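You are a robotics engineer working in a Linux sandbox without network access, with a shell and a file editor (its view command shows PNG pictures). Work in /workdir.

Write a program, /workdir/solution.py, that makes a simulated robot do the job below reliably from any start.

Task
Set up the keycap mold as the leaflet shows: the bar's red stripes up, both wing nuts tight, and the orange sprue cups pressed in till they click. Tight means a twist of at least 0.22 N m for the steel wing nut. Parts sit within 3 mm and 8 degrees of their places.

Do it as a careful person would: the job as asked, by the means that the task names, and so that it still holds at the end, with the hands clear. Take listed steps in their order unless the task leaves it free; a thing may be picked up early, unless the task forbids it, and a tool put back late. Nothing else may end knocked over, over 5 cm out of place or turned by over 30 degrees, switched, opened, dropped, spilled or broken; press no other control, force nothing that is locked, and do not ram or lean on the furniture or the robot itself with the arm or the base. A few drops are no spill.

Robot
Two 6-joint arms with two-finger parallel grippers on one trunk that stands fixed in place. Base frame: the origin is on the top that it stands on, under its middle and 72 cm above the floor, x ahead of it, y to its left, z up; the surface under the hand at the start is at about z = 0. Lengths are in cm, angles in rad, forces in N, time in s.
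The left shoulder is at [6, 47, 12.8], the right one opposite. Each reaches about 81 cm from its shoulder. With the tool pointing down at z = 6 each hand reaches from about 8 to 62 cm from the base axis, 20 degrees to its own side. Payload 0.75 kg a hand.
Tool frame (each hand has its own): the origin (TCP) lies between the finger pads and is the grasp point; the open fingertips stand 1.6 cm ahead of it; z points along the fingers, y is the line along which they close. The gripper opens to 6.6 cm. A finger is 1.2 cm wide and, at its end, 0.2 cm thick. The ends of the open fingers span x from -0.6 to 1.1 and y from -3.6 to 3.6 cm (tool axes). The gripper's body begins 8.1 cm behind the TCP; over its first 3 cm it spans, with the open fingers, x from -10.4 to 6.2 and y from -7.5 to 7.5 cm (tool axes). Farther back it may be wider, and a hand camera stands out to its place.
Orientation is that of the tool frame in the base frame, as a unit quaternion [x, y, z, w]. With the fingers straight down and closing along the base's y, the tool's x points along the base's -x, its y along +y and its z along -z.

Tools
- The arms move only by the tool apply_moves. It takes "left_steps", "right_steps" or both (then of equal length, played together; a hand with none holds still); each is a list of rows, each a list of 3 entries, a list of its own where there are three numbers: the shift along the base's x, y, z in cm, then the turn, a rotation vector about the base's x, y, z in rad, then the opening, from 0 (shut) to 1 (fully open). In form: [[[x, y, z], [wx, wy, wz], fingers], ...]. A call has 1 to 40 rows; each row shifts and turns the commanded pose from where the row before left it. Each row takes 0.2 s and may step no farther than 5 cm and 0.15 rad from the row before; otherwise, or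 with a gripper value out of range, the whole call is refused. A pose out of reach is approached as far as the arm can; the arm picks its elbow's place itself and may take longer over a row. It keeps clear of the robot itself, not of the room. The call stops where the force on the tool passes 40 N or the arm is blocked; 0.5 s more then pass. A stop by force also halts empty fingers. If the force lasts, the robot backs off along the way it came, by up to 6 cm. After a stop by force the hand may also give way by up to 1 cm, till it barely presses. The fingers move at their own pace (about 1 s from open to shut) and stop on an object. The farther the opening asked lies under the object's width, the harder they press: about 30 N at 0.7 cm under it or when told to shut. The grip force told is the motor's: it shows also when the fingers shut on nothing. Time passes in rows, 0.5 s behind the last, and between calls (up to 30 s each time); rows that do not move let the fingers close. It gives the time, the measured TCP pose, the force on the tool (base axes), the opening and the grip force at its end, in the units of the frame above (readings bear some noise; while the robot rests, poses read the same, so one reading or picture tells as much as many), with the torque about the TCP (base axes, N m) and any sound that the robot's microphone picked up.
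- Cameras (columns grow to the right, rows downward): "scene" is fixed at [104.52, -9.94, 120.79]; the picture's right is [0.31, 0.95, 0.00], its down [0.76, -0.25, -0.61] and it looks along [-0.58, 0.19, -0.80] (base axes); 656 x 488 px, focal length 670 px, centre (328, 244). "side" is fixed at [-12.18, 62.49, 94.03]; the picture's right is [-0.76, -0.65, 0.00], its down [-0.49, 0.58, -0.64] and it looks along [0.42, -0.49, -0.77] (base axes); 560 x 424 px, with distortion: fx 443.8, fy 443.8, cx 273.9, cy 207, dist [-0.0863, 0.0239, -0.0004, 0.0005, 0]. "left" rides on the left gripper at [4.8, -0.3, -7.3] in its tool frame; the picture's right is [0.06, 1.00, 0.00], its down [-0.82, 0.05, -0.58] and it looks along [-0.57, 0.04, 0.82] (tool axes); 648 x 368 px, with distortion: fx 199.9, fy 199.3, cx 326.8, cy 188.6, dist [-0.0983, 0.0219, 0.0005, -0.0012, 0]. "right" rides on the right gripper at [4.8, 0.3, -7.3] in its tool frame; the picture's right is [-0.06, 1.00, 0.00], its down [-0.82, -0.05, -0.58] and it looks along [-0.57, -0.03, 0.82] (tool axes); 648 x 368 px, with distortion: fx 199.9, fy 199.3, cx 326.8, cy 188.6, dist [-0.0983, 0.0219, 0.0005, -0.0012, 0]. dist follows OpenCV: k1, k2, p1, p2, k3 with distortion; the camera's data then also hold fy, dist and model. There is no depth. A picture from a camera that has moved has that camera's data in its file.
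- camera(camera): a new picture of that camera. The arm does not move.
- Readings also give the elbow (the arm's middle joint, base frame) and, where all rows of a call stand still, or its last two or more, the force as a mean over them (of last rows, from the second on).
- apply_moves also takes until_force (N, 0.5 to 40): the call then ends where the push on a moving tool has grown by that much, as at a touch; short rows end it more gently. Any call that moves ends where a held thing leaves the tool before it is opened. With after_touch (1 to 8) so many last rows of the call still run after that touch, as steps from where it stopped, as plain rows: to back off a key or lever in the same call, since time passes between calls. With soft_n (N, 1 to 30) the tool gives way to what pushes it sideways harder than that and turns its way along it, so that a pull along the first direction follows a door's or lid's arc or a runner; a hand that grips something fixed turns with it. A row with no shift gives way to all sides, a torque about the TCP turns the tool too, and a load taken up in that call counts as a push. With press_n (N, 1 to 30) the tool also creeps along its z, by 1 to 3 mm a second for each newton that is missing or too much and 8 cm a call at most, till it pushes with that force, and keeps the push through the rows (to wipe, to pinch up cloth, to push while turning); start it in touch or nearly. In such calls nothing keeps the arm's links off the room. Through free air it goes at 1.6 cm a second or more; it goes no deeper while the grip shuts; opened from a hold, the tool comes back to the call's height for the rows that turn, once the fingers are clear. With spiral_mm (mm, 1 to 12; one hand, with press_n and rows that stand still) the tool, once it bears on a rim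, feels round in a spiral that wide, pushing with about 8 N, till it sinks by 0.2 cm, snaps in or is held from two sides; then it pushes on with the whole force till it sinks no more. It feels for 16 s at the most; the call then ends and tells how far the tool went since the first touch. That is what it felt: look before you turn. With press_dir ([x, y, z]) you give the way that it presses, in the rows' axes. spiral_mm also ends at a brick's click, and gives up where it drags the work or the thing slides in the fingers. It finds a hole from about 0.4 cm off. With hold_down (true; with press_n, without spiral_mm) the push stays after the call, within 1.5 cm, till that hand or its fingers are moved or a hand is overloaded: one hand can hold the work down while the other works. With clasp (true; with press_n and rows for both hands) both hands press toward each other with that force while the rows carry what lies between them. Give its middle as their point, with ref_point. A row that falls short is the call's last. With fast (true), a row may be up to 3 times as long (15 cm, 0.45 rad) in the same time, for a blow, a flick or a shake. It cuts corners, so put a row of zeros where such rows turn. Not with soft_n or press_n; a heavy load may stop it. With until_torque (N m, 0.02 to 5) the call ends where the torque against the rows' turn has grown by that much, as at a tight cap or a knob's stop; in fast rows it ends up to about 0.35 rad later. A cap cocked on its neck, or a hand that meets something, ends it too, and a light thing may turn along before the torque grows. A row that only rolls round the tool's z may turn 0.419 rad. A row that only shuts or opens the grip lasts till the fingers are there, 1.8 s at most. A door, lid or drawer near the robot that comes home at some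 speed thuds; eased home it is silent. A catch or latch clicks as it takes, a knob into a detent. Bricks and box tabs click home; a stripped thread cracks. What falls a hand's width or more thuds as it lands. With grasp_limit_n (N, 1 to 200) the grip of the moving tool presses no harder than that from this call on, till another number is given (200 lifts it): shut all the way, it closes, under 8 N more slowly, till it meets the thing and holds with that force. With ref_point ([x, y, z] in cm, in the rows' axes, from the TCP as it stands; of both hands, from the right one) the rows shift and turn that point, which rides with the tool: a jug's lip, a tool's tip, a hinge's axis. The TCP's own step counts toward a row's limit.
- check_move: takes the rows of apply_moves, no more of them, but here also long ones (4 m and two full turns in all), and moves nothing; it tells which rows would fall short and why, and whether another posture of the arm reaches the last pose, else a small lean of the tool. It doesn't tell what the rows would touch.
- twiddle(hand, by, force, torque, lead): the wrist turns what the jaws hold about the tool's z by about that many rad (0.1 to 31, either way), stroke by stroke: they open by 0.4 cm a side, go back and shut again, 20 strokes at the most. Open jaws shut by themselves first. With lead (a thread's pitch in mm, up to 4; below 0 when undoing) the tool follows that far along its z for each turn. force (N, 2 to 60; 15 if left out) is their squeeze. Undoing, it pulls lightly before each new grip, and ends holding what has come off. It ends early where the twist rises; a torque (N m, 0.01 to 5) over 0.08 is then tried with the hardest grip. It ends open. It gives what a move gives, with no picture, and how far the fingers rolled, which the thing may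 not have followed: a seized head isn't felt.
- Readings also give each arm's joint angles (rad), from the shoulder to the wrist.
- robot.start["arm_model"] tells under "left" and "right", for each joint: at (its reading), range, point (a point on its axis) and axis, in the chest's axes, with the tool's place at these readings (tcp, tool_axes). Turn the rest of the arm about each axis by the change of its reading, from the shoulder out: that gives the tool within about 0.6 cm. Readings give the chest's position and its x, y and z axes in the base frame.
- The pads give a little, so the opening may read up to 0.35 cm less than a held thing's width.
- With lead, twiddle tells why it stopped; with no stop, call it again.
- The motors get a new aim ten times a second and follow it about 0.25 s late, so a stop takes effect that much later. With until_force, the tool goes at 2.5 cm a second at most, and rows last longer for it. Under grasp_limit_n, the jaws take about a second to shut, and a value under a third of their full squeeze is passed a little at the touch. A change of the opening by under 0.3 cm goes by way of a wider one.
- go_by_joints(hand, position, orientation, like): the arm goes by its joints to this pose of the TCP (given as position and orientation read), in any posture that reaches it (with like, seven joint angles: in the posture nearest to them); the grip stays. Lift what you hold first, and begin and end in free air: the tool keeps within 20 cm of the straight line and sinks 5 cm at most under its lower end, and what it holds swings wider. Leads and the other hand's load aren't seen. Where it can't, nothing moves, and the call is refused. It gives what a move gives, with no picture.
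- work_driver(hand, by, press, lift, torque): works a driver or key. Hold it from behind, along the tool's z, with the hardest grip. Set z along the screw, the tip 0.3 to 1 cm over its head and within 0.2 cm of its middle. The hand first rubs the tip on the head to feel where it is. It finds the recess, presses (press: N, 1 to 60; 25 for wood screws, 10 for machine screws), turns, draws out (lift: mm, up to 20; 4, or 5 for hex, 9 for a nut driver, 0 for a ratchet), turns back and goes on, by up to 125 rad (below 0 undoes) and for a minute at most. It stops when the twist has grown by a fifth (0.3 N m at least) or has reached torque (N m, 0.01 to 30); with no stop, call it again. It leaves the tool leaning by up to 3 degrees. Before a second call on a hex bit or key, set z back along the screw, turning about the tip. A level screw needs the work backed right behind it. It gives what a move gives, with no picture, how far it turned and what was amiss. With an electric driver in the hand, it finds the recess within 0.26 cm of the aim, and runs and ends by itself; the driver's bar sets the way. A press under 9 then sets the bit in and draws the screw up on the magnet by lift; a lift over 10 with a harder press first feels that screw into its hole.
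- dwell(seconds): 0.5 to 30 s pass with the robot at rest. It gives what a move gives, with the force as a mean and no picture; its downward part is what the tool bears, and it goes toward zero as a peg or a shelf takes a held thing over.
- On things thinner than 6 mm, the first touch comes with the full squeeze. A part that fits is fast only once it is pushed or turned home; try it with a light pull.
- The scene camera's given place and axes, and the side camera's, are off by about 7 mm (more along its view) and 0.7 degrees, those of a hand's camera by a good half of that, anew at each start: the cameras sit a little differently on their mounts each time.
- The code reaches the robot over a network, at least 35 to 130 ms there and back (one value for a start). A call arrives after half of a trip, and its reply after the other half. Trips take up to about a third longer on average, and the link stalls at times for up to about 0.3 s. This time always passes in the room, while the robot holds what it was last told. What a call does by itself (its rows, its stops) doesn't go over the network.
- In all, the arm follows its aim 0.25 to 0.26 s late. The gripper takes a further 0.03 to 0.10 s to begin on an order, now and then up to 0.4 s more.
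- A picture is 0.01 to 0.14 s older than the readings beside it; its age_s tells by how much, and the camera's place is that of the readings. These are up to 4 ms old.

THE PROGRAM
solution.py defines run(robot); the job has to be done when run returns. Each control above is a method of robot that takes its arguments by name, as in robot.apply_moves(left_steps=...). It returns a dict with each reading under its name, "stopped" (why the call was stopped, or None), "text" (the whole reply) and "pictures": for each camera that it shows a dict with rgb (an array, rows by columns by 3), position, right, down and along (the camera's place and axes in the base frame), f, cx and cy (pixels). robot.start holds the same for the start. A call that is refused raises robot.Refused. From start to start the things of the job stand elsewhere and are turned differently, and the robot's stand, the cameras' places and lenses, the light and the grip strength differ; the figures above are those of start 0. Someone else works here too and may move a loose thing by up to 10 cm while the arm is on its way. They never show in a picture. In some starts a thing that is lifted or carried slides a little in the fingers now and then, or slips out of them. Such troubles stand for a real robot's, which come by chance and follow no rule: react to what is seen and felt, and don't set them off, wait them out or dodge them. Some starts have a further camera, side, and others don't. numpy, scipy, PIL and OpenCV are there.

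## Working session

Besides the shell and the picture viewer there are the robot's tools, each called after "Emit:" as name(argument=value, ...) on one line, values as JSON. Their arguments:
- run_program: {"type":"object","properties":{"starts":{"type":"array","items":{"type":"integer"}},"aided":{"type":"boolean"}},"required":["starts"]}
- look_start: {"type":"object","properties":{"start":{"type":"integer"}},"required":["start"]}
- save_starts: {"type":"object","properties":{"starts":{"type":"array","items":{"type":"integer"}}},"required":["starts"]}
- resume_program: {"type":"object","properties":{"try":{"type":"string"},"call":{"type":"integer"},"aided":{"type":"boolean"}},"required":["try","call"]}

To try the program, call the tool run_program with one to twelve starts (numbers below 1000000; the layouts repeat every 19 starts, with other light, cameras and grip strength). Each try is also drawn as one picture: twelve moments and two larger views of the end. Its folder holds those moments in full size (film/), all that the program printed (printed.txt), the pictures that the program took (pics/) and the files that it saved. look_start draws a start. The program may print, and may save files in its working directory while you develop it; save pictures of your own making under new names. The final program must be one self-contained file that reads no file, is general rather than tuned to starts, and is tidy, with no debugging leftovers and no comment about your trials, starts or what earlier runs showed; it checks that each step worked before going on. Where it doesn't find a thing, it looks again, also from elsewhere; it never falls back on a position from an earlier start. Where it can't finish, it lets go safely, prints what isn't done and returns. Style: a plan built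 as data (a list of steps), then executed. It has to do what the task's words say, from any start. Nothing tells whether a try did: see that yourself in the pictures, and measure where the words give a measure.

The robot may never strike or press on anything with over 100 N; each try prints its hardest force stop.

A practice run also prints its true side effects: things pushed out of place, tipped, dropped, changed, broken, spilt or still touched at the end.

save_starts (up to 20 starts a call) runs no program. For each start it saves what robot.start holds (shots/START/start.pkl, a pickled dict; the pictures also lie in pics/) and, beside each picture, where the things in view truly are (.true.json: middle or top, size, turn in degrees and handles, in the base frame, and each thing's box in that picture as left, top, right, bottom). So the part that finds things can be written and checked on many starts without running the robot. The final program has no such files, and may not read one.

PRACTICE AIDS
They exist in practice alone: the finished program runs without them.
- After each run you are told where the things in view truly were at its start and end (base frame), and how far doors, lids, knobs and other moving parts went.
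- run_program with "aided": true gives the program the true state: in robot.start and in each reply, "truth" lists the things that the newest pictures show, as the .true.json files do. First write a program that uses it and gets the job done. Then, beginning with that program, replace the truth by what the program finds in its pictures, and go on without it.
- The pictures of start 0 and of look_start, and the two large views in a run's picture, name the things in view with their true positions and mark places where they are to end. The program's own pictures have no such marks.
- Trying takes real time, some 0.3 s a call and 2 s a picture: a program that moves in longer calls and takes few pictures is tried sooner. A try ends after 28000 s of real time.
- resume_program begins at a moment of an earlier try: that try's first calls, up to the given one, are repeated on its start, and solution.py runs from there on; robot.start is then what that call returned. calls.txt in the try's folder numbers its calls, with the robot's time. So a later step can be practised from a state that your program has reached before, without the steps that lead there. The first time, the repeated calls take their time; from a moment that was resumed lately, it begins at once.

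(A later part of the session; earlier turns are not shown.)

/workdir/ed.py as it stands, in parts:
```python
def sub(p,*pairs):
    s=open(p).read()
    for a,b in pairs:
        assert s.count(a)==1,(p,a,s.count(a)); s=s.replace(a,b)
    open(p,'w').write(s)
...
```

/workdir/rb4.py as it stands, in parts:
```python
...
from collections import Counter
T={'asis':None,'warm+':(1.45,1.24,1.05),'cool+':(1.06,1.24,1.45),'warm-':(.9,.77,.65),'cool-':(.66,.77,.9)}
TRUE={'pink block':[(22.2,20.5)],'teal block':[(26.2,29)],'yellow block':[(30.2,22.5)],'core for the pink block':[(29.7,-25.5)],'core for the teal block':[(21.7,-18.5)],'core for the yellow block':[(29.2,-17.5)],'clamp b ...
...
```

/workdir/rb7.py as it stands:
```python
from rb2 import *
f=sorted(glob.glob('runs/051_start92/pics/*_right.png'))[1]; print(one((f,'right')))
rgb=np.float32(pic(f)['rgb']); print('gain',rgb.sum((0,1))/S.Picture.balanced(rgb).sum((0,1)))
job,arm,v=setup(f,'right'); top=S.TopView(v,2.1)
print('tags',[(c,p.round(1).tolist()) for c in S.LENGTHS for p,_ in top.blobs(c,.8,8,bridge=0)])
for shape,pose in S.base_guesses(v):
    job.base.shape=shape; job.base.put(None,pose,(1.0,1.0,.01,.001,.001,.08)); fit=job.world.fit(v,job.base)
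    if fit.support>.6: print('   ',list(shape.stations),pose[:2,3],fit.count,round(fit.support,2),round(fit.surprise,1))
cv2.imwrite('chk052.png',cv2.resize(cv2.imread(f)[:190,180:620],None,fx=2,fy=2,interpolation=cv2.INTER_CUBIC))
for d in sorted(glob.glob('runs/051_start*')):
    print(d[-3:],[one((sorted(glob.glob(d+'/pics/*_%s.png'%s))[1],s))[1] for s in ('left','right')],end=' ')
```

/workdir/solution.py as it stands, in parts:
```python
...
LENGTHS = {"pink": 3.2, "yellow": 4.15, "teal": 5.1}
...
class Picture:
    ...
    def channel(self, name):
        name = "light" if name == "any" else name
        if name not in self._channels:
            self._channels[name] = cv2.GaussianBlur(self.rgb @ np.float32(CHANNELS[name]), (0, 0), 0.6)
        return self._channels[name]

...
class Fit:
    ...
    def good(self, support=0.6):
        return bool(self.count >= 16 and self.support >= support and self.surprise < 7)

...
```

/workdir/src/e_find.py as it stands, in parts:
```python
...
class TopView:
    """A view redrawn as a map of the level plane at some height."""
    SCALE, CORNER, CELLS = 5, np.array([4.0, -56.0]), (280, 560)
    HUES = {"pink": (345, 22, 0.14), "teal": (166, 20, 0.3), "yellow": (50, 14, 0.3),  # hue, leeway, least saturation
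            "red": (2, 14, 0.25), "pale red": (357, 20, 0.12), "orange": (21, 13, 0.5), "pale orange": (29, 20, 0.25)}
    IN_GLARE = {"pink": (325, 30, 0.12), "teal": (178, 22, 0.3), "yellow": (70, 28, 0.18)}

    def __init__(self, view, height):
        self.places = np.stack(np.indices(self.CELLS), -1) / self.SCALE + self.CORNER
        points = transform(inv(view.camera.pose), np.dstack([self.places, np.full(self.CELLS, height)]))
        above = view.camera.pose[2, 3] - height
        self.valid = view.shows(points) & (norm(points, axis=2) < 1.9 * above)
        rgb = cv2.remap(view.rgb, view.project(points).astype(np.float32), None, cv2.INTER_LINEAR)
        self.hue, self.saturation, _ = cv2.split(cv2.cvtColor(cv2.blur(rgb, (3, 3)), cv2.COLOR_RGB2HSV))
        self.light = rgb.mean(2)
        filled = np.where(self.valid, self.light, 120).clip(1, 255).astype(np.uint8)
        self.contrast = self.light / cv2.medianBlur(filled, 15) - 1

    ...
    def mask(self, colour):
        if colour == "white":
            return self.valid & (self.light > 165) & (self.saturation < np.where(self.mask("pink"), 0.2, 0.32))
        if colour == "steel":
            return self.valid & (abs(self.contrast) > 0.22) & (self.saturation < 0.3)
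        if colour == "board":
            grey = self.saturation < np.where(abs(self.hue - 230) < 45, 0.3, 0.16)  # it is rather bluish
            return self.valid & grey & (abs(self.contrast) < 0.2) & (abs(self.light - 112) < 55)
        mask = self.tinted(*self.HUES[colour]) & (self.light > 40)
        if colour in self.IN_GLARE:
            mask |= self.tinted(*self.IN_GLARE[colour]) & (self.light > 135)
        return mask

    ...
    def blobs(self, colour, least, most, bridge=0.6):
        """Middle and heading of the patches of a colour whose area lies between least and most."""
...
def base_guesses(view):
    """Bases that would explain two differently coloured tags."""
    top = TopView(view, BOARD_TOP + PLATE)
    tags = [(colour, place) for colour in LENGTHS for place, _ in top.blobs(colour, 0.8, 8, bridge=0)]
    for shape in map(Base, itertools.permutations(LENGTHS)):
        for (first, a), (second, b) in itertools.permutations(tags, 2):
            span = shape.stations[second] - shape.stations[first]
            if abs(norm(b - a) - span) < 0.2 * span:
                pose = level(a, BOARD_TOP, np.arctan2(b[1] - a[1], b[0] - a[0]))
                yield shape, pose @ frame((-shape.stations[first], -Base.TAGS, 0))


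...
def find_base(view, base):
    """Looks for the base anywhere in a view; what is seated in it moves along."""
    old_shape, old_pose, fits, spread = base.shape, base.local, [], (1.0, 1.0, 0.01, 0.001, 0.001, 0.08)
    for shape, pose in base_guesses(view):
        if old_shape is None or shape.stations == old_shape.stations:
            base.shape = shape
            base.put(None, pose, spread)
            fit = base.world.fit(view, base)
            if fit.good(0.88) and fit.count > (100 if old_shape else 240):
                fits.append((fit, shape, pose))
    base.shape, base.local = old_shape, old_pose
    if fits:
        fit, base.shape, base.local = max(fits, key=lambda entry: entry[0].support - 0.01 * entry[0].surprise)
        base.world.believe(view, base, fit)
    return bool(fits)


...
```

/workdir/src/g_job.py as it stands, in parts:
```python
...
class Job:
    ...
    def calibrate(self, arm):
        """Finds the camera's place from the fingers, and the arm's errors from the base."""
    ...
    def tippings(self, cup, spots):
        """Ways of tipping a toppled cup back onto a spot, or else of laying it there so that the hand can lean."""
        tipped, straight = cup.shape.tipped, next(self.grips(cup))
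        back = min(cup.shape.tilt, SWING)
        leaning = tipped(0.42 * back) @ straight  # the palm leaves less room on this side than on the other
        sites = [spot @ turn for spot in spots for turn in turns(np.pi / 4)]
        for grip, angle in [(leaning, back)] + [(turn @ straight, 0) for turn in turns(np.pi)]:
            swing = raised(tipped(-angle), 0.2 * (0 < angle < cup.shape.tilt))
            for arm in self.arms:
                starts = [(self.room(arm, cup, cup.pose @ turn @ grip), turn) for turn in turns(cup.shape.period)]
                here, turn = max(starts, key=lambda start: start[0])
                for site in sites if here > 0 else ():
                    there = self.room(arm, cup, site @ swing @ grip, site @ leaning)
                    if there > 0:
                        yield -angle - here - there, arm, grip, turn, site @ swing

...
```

View /workdir/chk052.png

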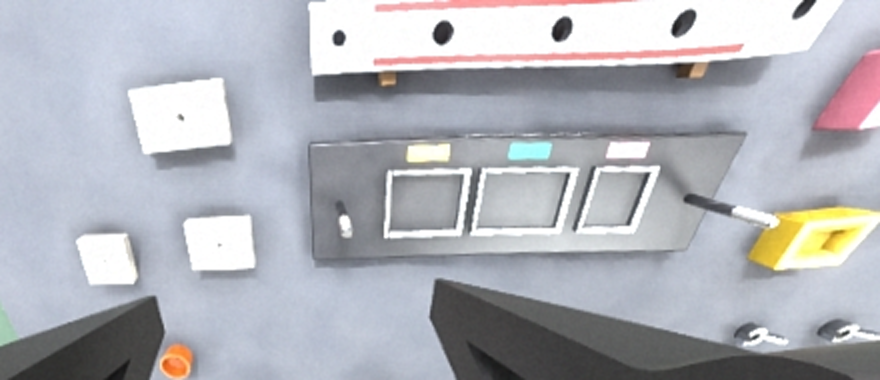

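```bash
cd /workdir && python3 - <<'E'
from ed import *
sub('src/e_find.py',
 ('''        self.light = rgb.mean(2)
''','''        self.light, self.white = rgb.mean(2), min(165, 0.88 * view.channel("light").max())
'''),
 ('''return self.valid & (self.light > 165) & (self.saturation < np.where(''','''return self.valid & (self.light > self.white) & (self.saturation < np.where('''),
 ('''(self.light > 135)''','''(self.light > 0.8 * self.white)'''),
 ('''"teal": (178, 22, 0.3)''','''"teal": (178, 22, 0.22)'''),
 ('''    """Bases that would explain two differently coloured tags."""''','''    """Bases that would explain two differently coloured tags. Glare may bleach any of them white."""'''),
 ('''    tags = [(colour, place) for colour in LENGTHS for place, _ in top.blobs(colour, 0.8, 8, bridge=0)]
''','''    tags = [(colour, place) for colour in LENGTHS for shade, most in ((colour, 8), ("white", 4.5))
            for place, _ in top.blobs(shade, 0.8, most, bridge=0)]
'''),
 ("fit.good(0.88)","fit.good(0.84)"))
sub('src/g_job.py',
 ('''        for arm in self.arms:
            self.calibrate(arm)
''','''        """The hands take turns at being the first to look for the base."""
        for arm in self.arms[::(-1) ** self.vain_searches]:
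            self.calibrate(arm)
'''))
sub('rb4.py',("T={'asis':None,","T={'asis':None,'over':(1.52,1.5,1.5),"))
E
sh mk.sh final; awk 'length>120' solution.py; export OMP_NUM_THREADS=1; python3 rb7.py; echo; python3 rb2.py | head -1; python3 rb6.py; python3 rb4.py 1 over
```

```text
('runs/051_start92/pics/004_right.png', True, array([[ 49.12,   0.1 , 178.63,   0.  , 255.  , 255.  , 246.  ],
       [174.65,   0.31, 160.6 ,   1.84, 172.  , 254.  , 255.  ],
       [ 35.52,   0.04, 179.93,   0.  , 254.  , 254.  , 253.  ]]))
gain [1.38 1.4  1.44]
tags [('pink', [19.1, -3.4]), ('pink', [19.1, 6.7]), ('teal', [23.8, 2.4]), ('teal', [26.7, 27.6])]
    ['pink', 'yellow', 'teal'] [26.5  -3.75] 288 0.68 1.3
    ['pink', 'yellow', 'teal'] [26.5  -3.73] 288 0.67 1.4
    ['pink', 'teal', 'yellow'] [23.9   1.19] 288 0.61 5.3
    ['pink', 'teal', 'yellow'] [26.54  2.28] 288 0.61 1.3
    ['pink', 'teal', 'yellow'] [26.6   2.25] 288 0.61 1.3
    ['pink', 'teal', 'yellow'] [26.56  2.27] 288 0.61 1.3
    ['pink', 'teal', 'yellow'] [26.59  8.12] 288 0.62 4.7
    ['pink', 'teal', 'yellow'] [20.94  2.62] 288 0.74 3.9
    ['pink', 'teal', 'yellow'] [21.    2.59] 288 0.74 3.9
    ['pink', 'teal', 'yellow'] [20.96  2.61] 288 0.74 3.9
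    ['pink', 'teal', 'yellow'] [21.    2.47] 288 0.74 3.9
    ['pink', 'teal', 'yellow'] [26.6   2.43] 288 0.61 1.2
    ['pink', 'teal', 'yellow'] [26.5  -3.73] 288 0.6 5.7
    ['pink', 'teal', 'yellow'] [20.96  2.16] 288 0.74 3.8
    ['pink', 'teal', 'yellow'] [26.56  2.12] 288 0.61 1.3
    ['pink', 'teal', 'yellow'] [20.99  8.61] 288 0.74 7.2
    ['yellow', 'pink', 'teal'] [26.5  -3.75] 288 0.62 3.7
    ['yellow', 'pink', 'teal'] [26.5  -3.73] 288 0.62 3.6
    ['yellow', 'pink', 'teal'] [26.56  2.12] 288 0.62 2.6
    ['yellow', 'pink', 'teal'] [26.56  2.27] 288 0.62 2.5
    ['yellow', 'pink', 'teal'] [26.54  2.28] 288 0.61 2.5
    ['yellow', 'pink', 'teal'] [26.59  8.12] 288 0.61 4.1
    ['yellow', 'teal', 'pink'] [23.82  2.92] 288 0.92 4.4
    ['yellow', 'teal', 'pink'] [26.54  2.28] 288 0.92 1.1
    ['yellow', 'teal', 'pink'] [26.6   2.25] 288 0.92 1.1
    ['yellow', 'teal', 'pink'] [26.56  2.27] 288 0.92 1.1
    ['yellow', 'teal', 'pink'] [26.59  8.12] 288 0.91 5.8
    ['yellow', 'teal', 'pink'] [26.6   2.43] 288 0.92 1.2
    ['yellow', 'teal', 'pink'] [26.5  -3.73] 288 0.9 4.4
    ['yellow', 'teal', 'pink'] [26.56  2.12] 288 0.92 1.1
120 [True, True] 121 [True, True] t90 [True, True] t91 [True, True] t92 [True, True] t93 [True, True] t94 [True, True] t95 [True, True] t96 [True, True] t97 [True, True] t98 [True, True] t99 [True, True] 
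77 found 77
051_start92 1 1.15 28 right [0.42 0.49 0.57 0.81] wrong [0.27 0.3  0.33 0.38] least lead 0.14
051_start92 1 1 28 right [0.47 0.54 0.62 0.84] wrong [0.29 0.33 0.4  0.59] least lead 0.14
046_start84 1 1 24 right [0.61 0.62 0.67 0.77] wrong [0.31 0.4  0.51 0.56] least lead 0.09
051_start92 0 1 28 right [0.63 0.66 0.74 0.85] wrong [0.28 0.35 0.44 0.52] least lead 0.28
046_start84 0 1 30 right [0.58 0.63 0.69 0.81] wrong [0.23 0.37 0.49 0.6 ] least lead 0.09
046_start81 0 1.15 24 right [0.68 0.69 0.78 0.87] wrong [0.25 0.37 0.43 0.58] least lead 0.26
Still running in the background as job /tmp/bash_jobs.1000/7c2173b10258 (pid 22969).
```

```bash
cd /workdir; ls /tmp/bash_jobs.1000/7c2173b10258; cat /tmp/bash_jobs.1000/7c2173b10258/rc; tail -5 /tmp/bash_jobs.1000/7c2173b10258/stdout; tail -3 /tmp/bash_jobs.1000/7c2173b10258/stderr; cat mk.sh; wc -l solution.py src/*.py; diff solution.py old/final051.py
```

```text
pid
stderr
stdout
waiter
051_start92 1 1 28 right [0.47 0.54 0.62 0.84] wrong [0.29 0.33 0.4  0.59] least lead 0.14
046_start84 1 1 24 right [0.61 0.62 0.67 0.77] wrong [0.31 0.4  0.51 0.56] least lead 0.09
051_start92 0 1 28 right [0.63 0.66 0.74 0.85] wrong [0.28 0.35 0.44 0.52] least lead 0.28
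046_start84 0 1 30 right [0.58 0.63 0.69 0.81] wrong [0.23 0.37 0.49 0.6 ] least lead 0.09
046_start81 0 1.15 24 right [0.68 0.69 0.78 0.87] wrong [0.25 0.37 0.43 0.58] least lead 0.26
if [ "$1" = final ]; then
  cat src/[a-g]_*.py | grep -v '^ *_p(' > solution.py
else
  cat src/[a-g]_*.py dev.py $@ > solution.py
fi
python3 -m py_compile solution.py
  1544 solution.py
    89 src/a_geometry.py
   225 src/b_kit.py
   165 src/c_vision.py
   225 src/d_world.py
   164 src/e_find.py
   166 src/f_arm.py
   521 src/g_job.py
  3099 total
712c712
<     IN_GLARE = {"pink": (325, 30, 0.12), "teal": (178, 22, 0.22), "yellow": (70, 28, 0.18)}
---
>     IN_GLARE = {"pink": (325, 30, 0.12), "teal": (178, 22, 0.3), "yellow": (70, 28, 0.18)}
721c721
<         self.light, self.white = rgb.mean(2), min(165, 0.88 * view.channel("light").max())
---
>         self.light = rgb.mean(2)
730c730
<             return self.valid & (self.light > self.white) & (self.saturation < np.where(self.mask("pink"), 0.2, 0.32))
---
>             return self.valid & (self.light > 165) & (self.saturation < np.where(self.mask("pink"), 0.2, 0.32))
738c738
<             mask |= self.tinted(*self.IN_GLARE[colour]) & (self.light > 0.8 * self.white)
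---
>             mask |= self.tinted(*self.IN_GLARE[colour]) & (self.light > 135)
763c763
<     """Bases that would explain two differently coloured tags. Glare may bleach any of them white."""
---
>     """Bases that would explain two differently coloured tags."""
765,766c765
<     tags = [(colour, place) for colour in LENGTHS for shade, most in ((colour, 8), ("white", 4.5))
<             for place, _ in top.blobs(shade, 0.8, most, bridge=0)]
---
>     tags = [(colour, place) for colour in LENGTHS for place, _ in top.blobs(colour, 0.8, 8, bridge=0)]
816c815
<             if fit.good(0.84) and fit.count > (100 if old_shape else 240):
---
>             if fit.good(0.88) and fit.count > (100 if old_shape else 240):
1479,1480c1478
<         """The hands take turns at being the first to look for the base."""
<         for arm in self.arms[::(-1) ** self.vain_searches]:
---
>         for arm in self.arms:cat: /tmp/bash_jobs.1000/7c2173b10258/rc: No such file or directory
```

```bash
cd /workdir; ps aux | grep -v grep | grep python; cat /tmp/bash_jobs.1000/7c2173b10258/stdout; nproc; cat rb4.py; sed -n 1,420p solution.py
```

```text
('runs/051_start92/pics/004_right.png', True, array([[ 49.12,   0.1 , 178.63,   0.  , 255.  , 255.  , 246.  ],
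       [174.65,   0.31, 160.6 ,   1.84, 172.  , 254.  , 255.  ],
       [ 35.52,   0.04, 179.93,   0.  , 254.  , 254.  , 253.  ]]))
gain [1.38 1.4  1.44]
tags [('pink', [19.1, -3.4]), ('pink', [19.1, 6.7]), ('teal', [23.8, 2.4]), ('teal', [26.7, 27.6])]
    ['pink', 'yellow', 'teal'] [26.5  -3.75] 288 0.68 1.3
    ['pink', 'yellow', 'teal'] [26.5  -3.73] 288 0.67 1.4
    ['pink', 'teal', 'yellow'] [23.9   1.19] 288 0.61 5.3
    ['pink', 'teal', 'yellow'] [26.54  2.28] 288 0.61 1.3
    ['pink', 'teal', 'yellow'] [26.6   2.25] 288 0.61 1.3
    ['pink', 'teal', 'yellow'] [26.56  2.27] 288 0.61 1.3
    ['pink', 'teal', 'yellow'] [26.59  8.12] 288 0.62 4.7
    ['pink', 'teal', 'yellow'] [20.94  2.62] 288 0.74 3.9
    ['pink', 'teal', 'yellow'] [21.    2.59] 288 0.74 3.9
    ['pink', 'teal', 'yellow'] [20.96  2.61] 288 0.74 3.9
    ['pink', 'teal', 'yellow'] [21.    2.47] 288 0.74 3.9
    ['pink', 'teal', 'yellow'] [26.6   2.43] 288 0.61 1.2
    ['pink', 'teal', 'yellow'] [26.5  -3.73] 288 0.6 5.7
    ['pink', 'teal', 'yellow'] [20.96  2.16] 288 0.74 3.8
    ['pink', 'teal', 'yellow'] [26.56  2.12] 288 0.61 1.3
    ['pink', 'teal', 'yellow'] [20.99  8.61] 288 0.74 7.2
    ['yellow', 'pink', 'teal'] [26.5  -3.75] 288 0.62 3.7
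    ['yellow', 'pink', 'teal'] [26.5  -3.73] 288 0.62 3.6
    ['yellow', 'pink', 'teal'] [26.56  2.12] 288 0.62 2.6
    ['yellow', 'pink', 'teal'] [26.56  2.27] 288 0.62 2.5
    ['yellow', 'pink', 'teal'] [26.54  2.28] 288 0.61 2.5
    ['yellow', 'pink', 'teal'] [26.59  8.12] 288 0.61 4.1
    ['yellow', 'teal', 'pink'] [23.82  2.92] 288 0.92 4.4
    ['yellow', 'teal', 'pink'] [26.54  2.28] 288 0.92 1.1
    ['yellow', 'teal', 'pink'] [26.6   2.25] 288 0.92 1.1
    ['yellow', 'teal', 'pink'] [26.56  2.27] 288 0.92 1.1
    ['yellow', 'teal', 'pink'] [26.59  8.12] 288 0.91 5.8
    ['yellow', 'teal', 'pink'] [26.6   2.43] 288 0.92 1.2
    ['yellow', 'teal', 'pink'] [26.5  -3.73] 288 0.9 4.4
    ['yellow', 'teal', 'pink'] [26.56  2.12] 288 0.92 1.1
120 [True, True] 121 [True, True] t90 [True, True] t91 [True, True] t92 [True, True] t93 [True, True] t94 [True, True] t95 [True, True] t96 [True, True] t97 [True, True] t98 [True, True] t99 [True, True] 
77 found 77
051_start92 1 1.15 28 right [0.42 0.49 0.57 0.81] wrong [0.27 0.3  0.33 0.38] least lead 0.14
051_start92 1 1 28 right [0.47 0.54 0.62 0.84] wrong [0.29 0.33 0.4  0.59] least lead 0.14
046_start84 1 1 24 right [0.61 0.62 0.67 0.77] wrong [0.31 0.4  0.51 0.56] least lead 0.09
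051_start92 0 1 28 right [0.63 0.66 0.74 0.85] wrong [0.28 0.35 0.44 0.52] least lead 0.28
046_start84 0 1 30 right [0.58 0.63 0.69 0.81] wrong [0.23 0.37 0.49 0.6 ] least lead 0.09
046_start81 0 1.15 24 right [0.68 0.69 0.78 0.87] wrong [0.25 0.37 0.43 0.58] least lead 0.26
2
from rb2 import *
from collections import Counter
T={'asis':None,'over':(1.52,1.5,1.5),'warm+':(1.45,1.24,1.05),'cool+':(1.06,1.24,1.45),'warm-':(.9,.77,.65),'cool-':(.66,.77,.9)}
TRUE={'pink block':[(22.2,20.5)],'teal block':[(26.2,29)],'yellow block':[(30.2,22.5)],'core for the pink block':[(29.7,-25.5)],'core for the teal block':[(21.7,-18.5)],'core for the yellow block':[(29.2,-17.5)],'clamp bar':[(18.7,1.5)],'clamp base':[(27.2,1.5)],'wing nut':[(38.2,24.5),(38.2,31.5)],'sprue cup':[(38.2,-22.5),(38.2,-27.8),(38.2,-33.1)]}
def go(a):
    d,t=a; r=R(); r.start=START; job=S.Job(r); mounts=[x.camera.local.copy() for x in job.arms]; gains={}; used=[]; first=None
    for f in sorted(glob.glob(d+'/pics/0*_[lr]*.png'))[2:]:
        p=pic(f)
        if p['position'][2]<21: break
        k=int('right' in f); arm=job.arms[k]; rgb=np.float32(p['rgb']); used.append('lr'[k])
        if T[t]:
            if k not in gains: gains[k]=np.array(T[t])/(rgb.sum((0,1))/S.Picture.balanced(rgb).sum((0,1)))
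            p['rgb']=np.clip(rgb*gains[k],0,255).round()
        v=S.View(p,arm.camera); tool=v.given_pose@inv(mounts[k]); arm.take_reading(tool,arm.posture(tool)[0]); arm.look=lambda:v
        job.world.observe(v,arm,.75)
        if not job.base.known:
            ok=S.find_base(v,job.base); first=ok if first is None else first
            if not ok:
                job.base.shape=S.Base(['yellow','teal','pink']); job.base.put(None,S.level((27.2,1.5),.9,np.pi/2),(1,1,.01,.001,.001,.08))
        job.look(arm)
        if not v.seen.get(job.base) and used.count('lr'[k])==1: used.append('!')
        for part in job.world.things:
            if not part.known: S.find_part(v,part,[part.shape])
    bad=[]
    for p in job.world.things:
        if not p.known: bad.append(p.name+' @'+d[-2:]+' '+''.join(used))
        elif min(np.hypot(*(p.pose[:2,3]-q)) for q in TRUE[p.name.rstrip(' 123')])>3.2: bad.append('WRONG %s %s %s'%(p.name,d[-2:],p.pose[:2,3]))
    if list(job.base.shape.stations)!=['yellow','teal','pink']: bad.append('WRONG order')
    return bad+['BASE'+d[-2:]]*(not first)
if __name__=='__main__':
    ds=sorted(glob.glob('runs/04[56]_start*'))[::int(sys.argv[1])]
    for t in sys.argv[2:] or T:
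        res=Pool(2).map(go,[(d,t) for d in ds]); print(t,len(ds),dict(Counter(sum(res,[]))),flush=True)
"""Sets up the keycap mold: blocks, cores, clamp bar, wing nuts and sprue cups.

The hand cameras fit edge models of the kit's parts. One Kalman filter holds the parts' poses,
the arms' joint errors and the cameras' mounts. Lengths are in cm, angles in rad.
"""
import itertools
import re

import cv2
import numpy as np
from numpy.linalg import inv, norm
from scipy.spatial.transform import Rotation


class Trouble(Exception):
    """A step did not work out."""


# ---------------------------------------------------------------- geometry

def frame(shift=(0, 0, 0), turn=(0, 0, 0)):
    """A 4x4 pose from a shift and a rotation vector or matrix."""
    pose = np.eye(4)
    turn = np.array(turn, float)
    pose[:3, :3] = cv2.Rodrigues(turn)[0] if turn.ndim == 1 else Rotation.from_matrix(turn).as_matrix()
    pose[:3, 3] = shift
    return pose


def turn_of(pose):
    return Rotation.from_matrix(pose[:3, :3]).as_rotvec()


def tilt_of(pose):
    return np.arccos(np.clip(pose[2, 2], -1, 1))


def yaw_of(pose):
    return np.arctan2(pose[1, 0], pose[0, 0])


def wrap(angle, period=2 * np.pi):
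    return (angle + period / 2) % period - period / 2


def raised(pose, by):
    return frame((0, 0, by)) @ pose


def turns(step):
    """Turns about z, once round."""
    return [frame(turn=(0, 0, angle)) for angle in np.arange(0, 2 * np.pi - 0.01, step)]


def transform(pose, points):
    return np.asarray(points, float) @ pose[:3, :3].T + pose[:3, 3]


def exp_twists(twists):
    """Rotation matrices and shifts of many twists (shift part first)."""
    v, w = twists[:, :3], twists[:, 3:]
    a = np.maximum(norm(w, axis=1, keepdims=True), 1e-4)
    wv = np.cross(w, v)
    shifts = v + (1 - np.cos(a)) / a ** 2 * wv + (a - np.sin(a)) / a ** 3 * np.cross(w, wv)
    return Rotation.from_rotvec(w).as_matrix(), shifts


def exp_twist(twist):
    rotations, shifts = exp_twists(np.asarray(twist, float)[None])
    return np.block([[rotations[0], shifts.T], [0, 0, 0, 1]])


def log_twist(pose):
    p, w = pose[:3, 3], turn_of(pose)
    return np.r_[p - np.cross(w, p) / 2 + np.cross(w, np.cross(w, p)) / 12, w]


def adjoint(pose):
    turn = pose[:3, :3]
    return np.block([[turn, np.cross(pose[:3, 3], turn.T).T], [np.zeros((3, 3)), turn]])


def crossed(eye, points, middle, half):
    """Which of the lines from the eye to the points pass through a box."""
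    ways = points - eye + 1e-9
    a, b = (np.subtract(middle, half) - eye) / ways, (np.add(middle, half) - eye) / ways
    return np.minimum(a, b).max(1).clip(0, None) < np.maximum(a, b).min(1).clip(None, 1)


# ---------------------------------------------------------------- the kit
# A part's frame lies under its middle, z up; the fingers close along its y; it goes into its seat by entry.
# A stage of that way is a height above the seat to aim at, and one that the part must then be below.
# An edge is a row of point and tangent; seen by the eye, its colour lies to the tangent's left.

BOARD_TOP = 0.9
PLATE, RIM, STUD_TOP, STUD_SPAN = 1.2, 0.5, 6.8, 11.2
BLOCK_TOP, CORE_TOP, BAR_TOP = 3.4, 4.4, 5.2  # above the base's foot, as are PLATE and STUD_TOP
PITCH = 0.1
STATIONS = (-6.0, 0.0, 6.0)
LENGTHS = {"pink": 3.2, "yellow": 4.15, "teal": 5.1}
CHANNELS = {"light": (1 / 3, 1 / 3, 1 / 3), "red": (1, -1, 0), "pink": (1, -1, 0), "teal": (-1, 1, 0),
            "yellow": (0.5, 0.5, -1), "orange": (1, 0, -1)}


def segment(a, b, count, trim=0.2):
    a, b = np.array(a, float), np.array(b, float)
    length = norm(b - a)
    trim = min(trim, length / 3)
    along = np.linspace(trim, length - trim, count)[:, None]
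    return np.c_[a + along * (b - a) / length, np.tile((b - a) / length, (count, 1))]


def rectangle(middle, half_x, half_y, counts, trim=0.2):
    corners = np.array([(-1, -1, 0), (1, -1, 0), (1, 1, 0), (-1, 1, 0)]) * (half_x, half_y, 0) + middle
    return np.vstack([segment(corners[i], corners[(i + 1) % 4], counts[i % 2], trim) for i in range(4)])


def arc(middle, radius, count, start=0.0, span=2 * np.pi):
    a = start + (np.arange(count) + 0.5) * span / count
    return np.c_[radius * np.c_[np.cos(a), np.sin(a), 0 * a] + middle, -np.sin(a), np.cos(a), 0 * a]


def reverse(edges):
    return edges * (1, 1, 1, -1, -1, -1)


def box_silhouette(middle, half, eye):
    """The edges between the faces of a box that the eye sees and those that it doesn't."""
    half = np.array(half)
    faces = [(n, n @ (eye - middle) > abs(n) @ half) for n in np.vstack([np.eye(3), -np.eye(3)])]
    edges = []
    for (a, sees_a), (b, sees_b) in itertools.product(faces, faces):
        if sees_a and not sees_b and a @ b == 0:
            centre, reach = middle + (a + b) * half, np.cross(a, b) * half
            edges.append(segment(centre - reach, centre + reach, 2 + int(5 * norm(reach)), 0.3))
    return np.vstack(edges or [np.zeros((0, 6))])


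def cone_silhouette(low, high, eye):
    """The outline of a cut cone around the z axis; low and high are its ends' (radius, z)."""
    toward = np.arctan2(eye[1], eye[0])
    radius = low[0] + (high[0] - low[0]) * (eye[2] - low[1]) / (high[1] - low[1])
    seen = np.arccos(np.clip(radius / max(norm(eye[:2]), 1e-6), -1, 1))
    near, far = (toward - seen, 2 * seen), (toward + seen, 2 * (np.pi - seen))
    top, bottom = ((0, 0, high[1]), high[0]), ((0, 0, low[1]), low[0])
    edges = [arc(*top, 24, *far) if eye[2] > high[1] else reverse(arc(*top, 14, *near)),
             reverse(arc(*bottom, 20, *far)) if eye[2] < low[1] else arc(*bottom, 1 + int(10 * seen), *near)]
    if 1 < seen < 2:
        for side, ends in ((1, (low, high)), (-1, (high, low))):
            x, y = np.cos(toward + side * seen), np.sin(toward + side * seen)
            edges.append(segment(*[(r * x, r * y, z) for r, z in ends], 4))
    return np.vstack(edges)


class Shape:
    seen, found = 0.6, 0.8  # the share of its edges that must show where it is expected, and where it is sought
    patch = 0.45  # the share of its area that must show in its colour
    period = np.pi  # it looks the same when turned so far
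    symmetry = np.pi  # it fits its seat when turned so far


class Base(Shape):
    """The clamp base. A coloured tag beside each of its pockets tells which block goes there."""
    TAGS = 2.8

    def __init__(self, colours):
        self.stations = dict(zip(colours, STATIONS))
        self.solids = [((0, 0, PLATE / 2), (13, 3.6, PLATE / 2))]
        self.solids += [((x, 0, STUD_TOP / 2), (0.35, 0.35, STUD_TOP / 2)) for x in (-STUD_SPAN, STUD_SPAN)]
        self.solids += [((x, 0, PLATE + RIM / 2), (LENGTHS[colour] / 2 + 0.38, 1.98, RIM / 2))
                        for colour, x in self.stations.items()]

    def outline(self, eye):
        for colour, x in self.stations.items():
            yield colour, rectangle((x, self.TAGS, PLATE), 1.2, 0.4, (8, 4))
            yield "light", rectangle((x, 0, PLATE + RIM), LENGTHS[colour] / 2 + 0.375, 1.975, (10, 8), 0.45)
            yield "light", reverse(rectangle((x, 0, PLATE + RIM), LENGTHS[colour] / 2 + 0.07, 1.67, (10, 8)))


class Block(Shape):
    height, width, grip_depth, entry, patch = 2.2, 3.2, 1.3, RIM, 0.3
    stages = [(-0.1, 0.2)]

    def __init__(self, colour):
        self.colour, self.length = colour, LENGTHS[colour]
        self.solids = [((0, 0, 1.1), (self.length / 2, 1.6, 1.1))]
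        if self.length == self.width:
            self.period = np.pi / 2

    def outline(self, eye):
        yield self.colour, box_silhouette(*self.solids[0], eye)


class Core(Shape):
    height, width, grip_depth, entry, colour, found = 1.6, 3.2, 0.8, 0.6, "white", 0.9
    stages = [(0.0, 0.3)]

    def __init__(self, station):
        self.length = LENGTHS[station]
        half = (self.height - self.entry) / 2
        self.solids = [((0, 0, self.entry + half), (self.length / 2, 1.6, half))]
        if self.length == self.width:
            self.period = np.pi / 2

    def outline(self, eye):
        yield "light", box_silhouette(*self.solids[0], eye)
        top = rectangle((0, 0, self.height), self.length / 2, 1.6, (8, 8))
        sight = eye - top[:, :3]
        yield "light", top[np.cross(sight, top[:, 3:])[:, 2] > 0.02 * (sight ** 2).sum(1)]  # above a side in full view
        yield "light", reverse(arc((0, 0, self.height), 0.2, 12))


class Bar(Shape):
    height, width, length, grip_depth, entry, colour = 0.8, 3.0, 25.2, 0.68, STUD_TOP - CORE_TOP, "red"
    stages = [(entry - 0.6, entry - 0.3), (-0.2, 0.13)]
    solids = [((0, 0, 0.4), (12.6, 1.5, 0.4))]

    def outline(self, eye):
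        yield "light", rectangle((0, 0, 0.8), 12.6, 1.5, (30, 6))
        for side in (-1, 1):
            yield "red", rectangle((0, side * 1.125, 0.8), 9.5, 0.175, (24, 2))
            yield "light", reverse(arc((side * STUD_SPAN, 0, 0.8), 0.35, 12))
        for x in STATIONS:
            yield "light", reverse(arc((x, 0, 0.8), 0.525, 20))


class Nut(Shape):
    height, width, length, grip_depth, entry, colour = 1.9, 3.6, 1.6, 1.35, 1.0, "steel"
    seen, found, patch, symmetry = 0.45, 0.64, 0.08, np.pi / 4
    stages = [(0.4, 0.7), (0.05, 0.4)]
    solids = [((0, 0, 0.5), (0.75, 0.75, 0.5))] + [((0, y, 1.2), (0.15, 0.5, 0.7)) for y in (-1.3, 1.3)]
    WING = [(0.6, 1.0), (1.24, 1.9), (1.8, 1.9), (1.8, 1.0), (0.8, 0.2)]

    def outline(self, eye):
        yield "light", reverse(arc((0, 0, self.entry), 0.31, 16))
        if norm(eye[:2]) > 2:
            yield "any", arc((0, 0, 0), 0.8, 16, np.arctan2(eye[1], eye[0]) - 1.2, 2.4)
        for side in (-1, 1):
            yield "any", arc((0, 0, self.entry), 0.8, 9, side * np.pi / 2 + 0.6, np.pi - 1.2)
            for x in (-0.15, 0.15):
                corners = [(x, side * y, z) for y, z in self.WING[:5 if x * eye[0] > 0.3 else 3]]
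                for a, b in zip(corners, corners[1:]):
                    yield "any", segment(a, b, 1 + int(4 * norm(np.subtract(a, b))), 0.15)


class Cup(Shape):
    height, width, length, grip_depth, entry, colour = 2.2, 2.3, 2.3, 1.05, 0.7, "orange"
    period = symmetry = np.pi / 4
    stages = [(0.1, 0.4)]
    solids = [((0, 0, 1.45), (1.1, 1.1, 0.75)), ((0, 0, 0.35), (0.5, 0.5, 0.35))]

    def outline(self, eye):
        yield "orange", cone_silhouette((1.05, self.entry), (1.15, self.height), eye)
        yield "light", reverse(arc((0, 0, self.height), 0.97, 20))


class ToppledCup(Cup):
    """A cup that leans on its stem, lies on its side or stands on its rim. Its frame stays level."""
    grip_depth, colour, found = 1.4, "pale orange", 0.87
    solids = [((0, 0, 1.1), (1.1, 1.1, 1.1))]

    def __init__(self, tilt, period=2 * np.pi):
        self.tilt, self.lie, self.period = tilt, self.tipped(tilt), period

    @staticmethod
    def tipped(angle):
        """A turn about the cup's middle, toward its x."""
        return frame((0, 0, Cup.height / 2), (0, angle, 0)) @ frame((0, 0, -Cup.height / 2))

    def outline(self, eye):
        eye = transform(inv(self.lie), eye)
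        (_, bowl), opening = super().outline(eye)
        stem = cone_silhouette((0.5, 0), (0.5, self.entry), eye)[::2]
        parts = [("orange", edges[~crossed(eye, 2 * edges[:, :3] - eye, *other)])
                 for edges, other in zip((stem, bowl), Cup.solids)]
        if eye[2] - self.height > 0.3 * norm(eye):
            parts.append(opening)
        if -eye[2] > 0.5 * norm(eye):
            parts.append(("light", arc((0, 0, 0), 0.17, 12)))
        for name, edges in parts:
            yield name, np.c_[transform(self.lie, edges[:, :3]), edges[:, 3:] @ self.lie[:3, :3].T]


CUP_SHAPES = [Cup(), ToppledCup(0.86), ToppledCup(1.38), ToppledCup(np.pi, Cup.period)]


class Fingers(Shape):
    """The two fingers in the tool's frame."""
    TIP, MIDDLE = 1.6, 0.26
    PALM = np.mgrid[-10.4:6.2:12j, -7.5:7.5:11j, -11:-7.5:3j].reshape(3, -1).T  # points in the gripper's body
    solids = []
    gap = 6.6

    def corners(self, outer, inner):
        """The silhouette of the finger at +y, so far up its outer and its inner ridge."""
        y = self.gap / 2 + 0.01
        ridge, front, back = np.array([(0.76, y + 0.15, self.TIP), (0.76, y, self.TIP), (-0.23, y, self.TIP)])
        return np.array([ridge + outer * np.array((0.204, 0.43, -1)), ridge, front, back,
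                         back + inner * np.array((-0.347, 0.093, -1))])

    @classmethod
    def hull(cls, gap):
        """Points on and in both fingers."""
        return np.array([(x, side * (gap / 2 + y), cls.TIP - up) for up in np.arange(0, 5.5, 0.75) for side in (-1, 1)
                         for x in np.linspace(-0.23 - 0.35 * up, 0.76 + 0.2 * up, 5)
                         for y in np.linspace(0, 0.15 + 0.43 * up, 3)])

    def outline(self, eye):
        c = self.corners(3, 4)
        edges = reverse(np.vstack([segment(c[0], c[1], 14), segment(c[2], c[3], 8), segment(c[3], c[4], 14)]))
        yield "light", edges
        yield "light", edges * (1, -1, 1, -1, 1, -1)


# ---------------------------------------------------------------- pictures

class Picture:
    DIRECTIONS = 12

    def __init__(self, data):
        self.given_pose = frame(data["position"], np.array([data["right"], data["down"], data["along"]]).T)
        self.focal = np.array([data["f"], data.get("fy", data["f"])])
        self.centre = np.array([data["cx"], data["cy"]]) - 0.5
        self.dist = np.array(data.get("dist", np.zeros(5)), float)
        rgb = np.asarray(data["rgb"], np.float32)
        self.size = np.array(rgb.shape[1::-1])
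        self.rgb = self.balanced(rgb)
        self._channels, self._distances = {}, {}

    @staticmethod
    def balanced(rgb):
        """Evens out a hand camera's colour cast, which shows on the dark fingers, and its brightness."""
        some = cv2.blur(rgb, (5, 5))[::4, ::4].reshape(-1, 3)
        cast = some[np.argsort(some.sum(1))[:len(some) // 4]].mean(0) * (0.97, 1, 1.06) + 0.1
        gain = cast.mean() / cast
        some = some * gain
        greys = some[(np.ptp(some, axis=1) < 0.2 * some.max(1)) & (some.min(1) > 60) & (some.max(1) < 220)]
        return rgb * np.float32(gain * 120 / (np.median(greys) if len(greys) > 100 else 120))

    def project(self, points):
        z = np.maximum(points[..., 2], 0.3)
        x, y = points[..., 0] / z, points[..., 1] / z
        r = x * x + y * y
        k1, k2, p1, p2, k3 = self.dist
        gain = 1 + r * (k1 + r * (k2 + r * k3))
        bent = np.stack([x * gain + 2 * p1 * x * y + p2 * (r + 2 * x * x),
                         y * gain + 2 * p2 * x * y + p1 * (r + 2 * y * y)], -1)
        return bent * self.focal + self.centre

    def inside(self, pixels, margin=4):
        return ((pixels >= margin) & (pixels <= self.size - 1 - margin)).all(-1)

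    def pixels_and_normals(self, pose, edges):
        pixels = self.project(transform(pose, edges[:, :3]))
        along = self.project(transform(pose, edges[:, :3] + 0.01 * edges[:, 3:])) - pixels
        along /= norm(along, axis=1, keepdims=True) + 1e-12
        return pixels, along[:, ::-1] * (1, -1)

    def channel(self, name):
        name = "light" if name == "any" else name
        if name not in self._channels:
            self._channels[name] = cv2.GaussianBlur(self.rgb @ np.float32(CHANNELS[name]), (0, 0), 0.6)
        return self._channels[name]

    def light_at(self, points):
        pixels = self.project(points)[None].astype(np.float32)
        return cv2.remap(self.channel("light"), pixels, None, cv2.INTER_LINEAR)[0]

    def distances(self, name):
        """For each direction, how far every pixel is from an edge that rises in that direction."""
        if name not in self._distances:
            smooth = cv2.GaussianBlur(self.channel(name), (0, 0), 0.7)
            gx, gy = cv2.Sobel(smooth, cv2.CV_32F, 1, 0), cv2.Sobel(smooth, cv2.CV_32F, 0, 1)
            edge = cv2.Canny(gx.astype(np.int16), gy.astype(np.int16), 25, 42, L2gradient=True) > 0
            rise, maps = np.arctan2(gy[edge], gx[edge]), []
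            for k in range(self.DIRECTIONS):
                match = np.cos(rise - 2 * np.pi * k / self.DIRECTIONS)
                free = np.ones(edge.shape, np.uint8)
                free[edge] = (abs(match) if name == "any" else match) < 0.88
                maps.append(cv2.distanceTransform(free, cv2.DIST_L2, 3))
            self._distances[name] = np.minimum(maps, 99).astype(np.float16)
        return self._distances[name]

    def nearest_edges(self, names, pixels, normals, reach):
        """How far along each normal the best edge lies, and whether there is one."""
        steps = np.arange(-reach - 1, reach + 1.01, 0.5)
        profile = np.zeros((len(pixels), len(steps)))
        for name, aside in itertools.product(sorted(set(names)), (-1, 0, 1)):
            k = names == name
            at = (pixels[k] + aside * normals[k, ::-1] * (1, -1))[:, None] + steps[:, None] * normals[k, None]
            profile[k] += cv2.remap(self.channel(name), at.astype(np.float32), None, cv2.INTER_CUBIC,
                                    borderMode=cv2.BORDER_REPLICATE) / 3
        rise = profile[:, 2:] - profile[:, :-2]
        rise[names == "any"] = abs(rise[names == "any"])
        before, here, after, steps = rise[:, :-2], rise[:, 1:-1], rise[:, 2:], steps[2:-2]
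        score = np.where((here >= before) & (here >= after) & (here > 4.5), here, 0)
        best = np.arange(len(pixels)), (score * np.exp(-0.5 * (steps / reach) ** 2)).argmax(1)
        bend = np.minimum(before[best] - 2 * here[best] + after[best], -1e-6)
        return steps[best[1]] + np.clip(0.25 * (before[best] - after[best]) / bend, -0.5, 0.5), score[best] > 0


class Fit:
    """The pose of an edge model in a picture, from a guess and that guess's covariance."""

    def __init__(self, picture, guess, covariance, edges_at):
        self.picture, self.guess, self.covariance, self.edges_at = picture, guess, covariance, edges_at
        self.pose, self.information = guess, np.zeros((6, 6))
        self.support = self.surprise = 0.0
        names, edges = edges_at(guess)
        self.count = len(edges)
        if self.count >= 16:
            self._search(names, edges)
            self._refine(*edges_at(self.pose))

    def good(self, support=0.6):
        return bool(self.count >= 16 and self.support >= support and self.surprise < 7)

    def _flow(self, edges):
        """How the edges' pixels move with a twist of the model."""
        points = edges[:, :3]
```

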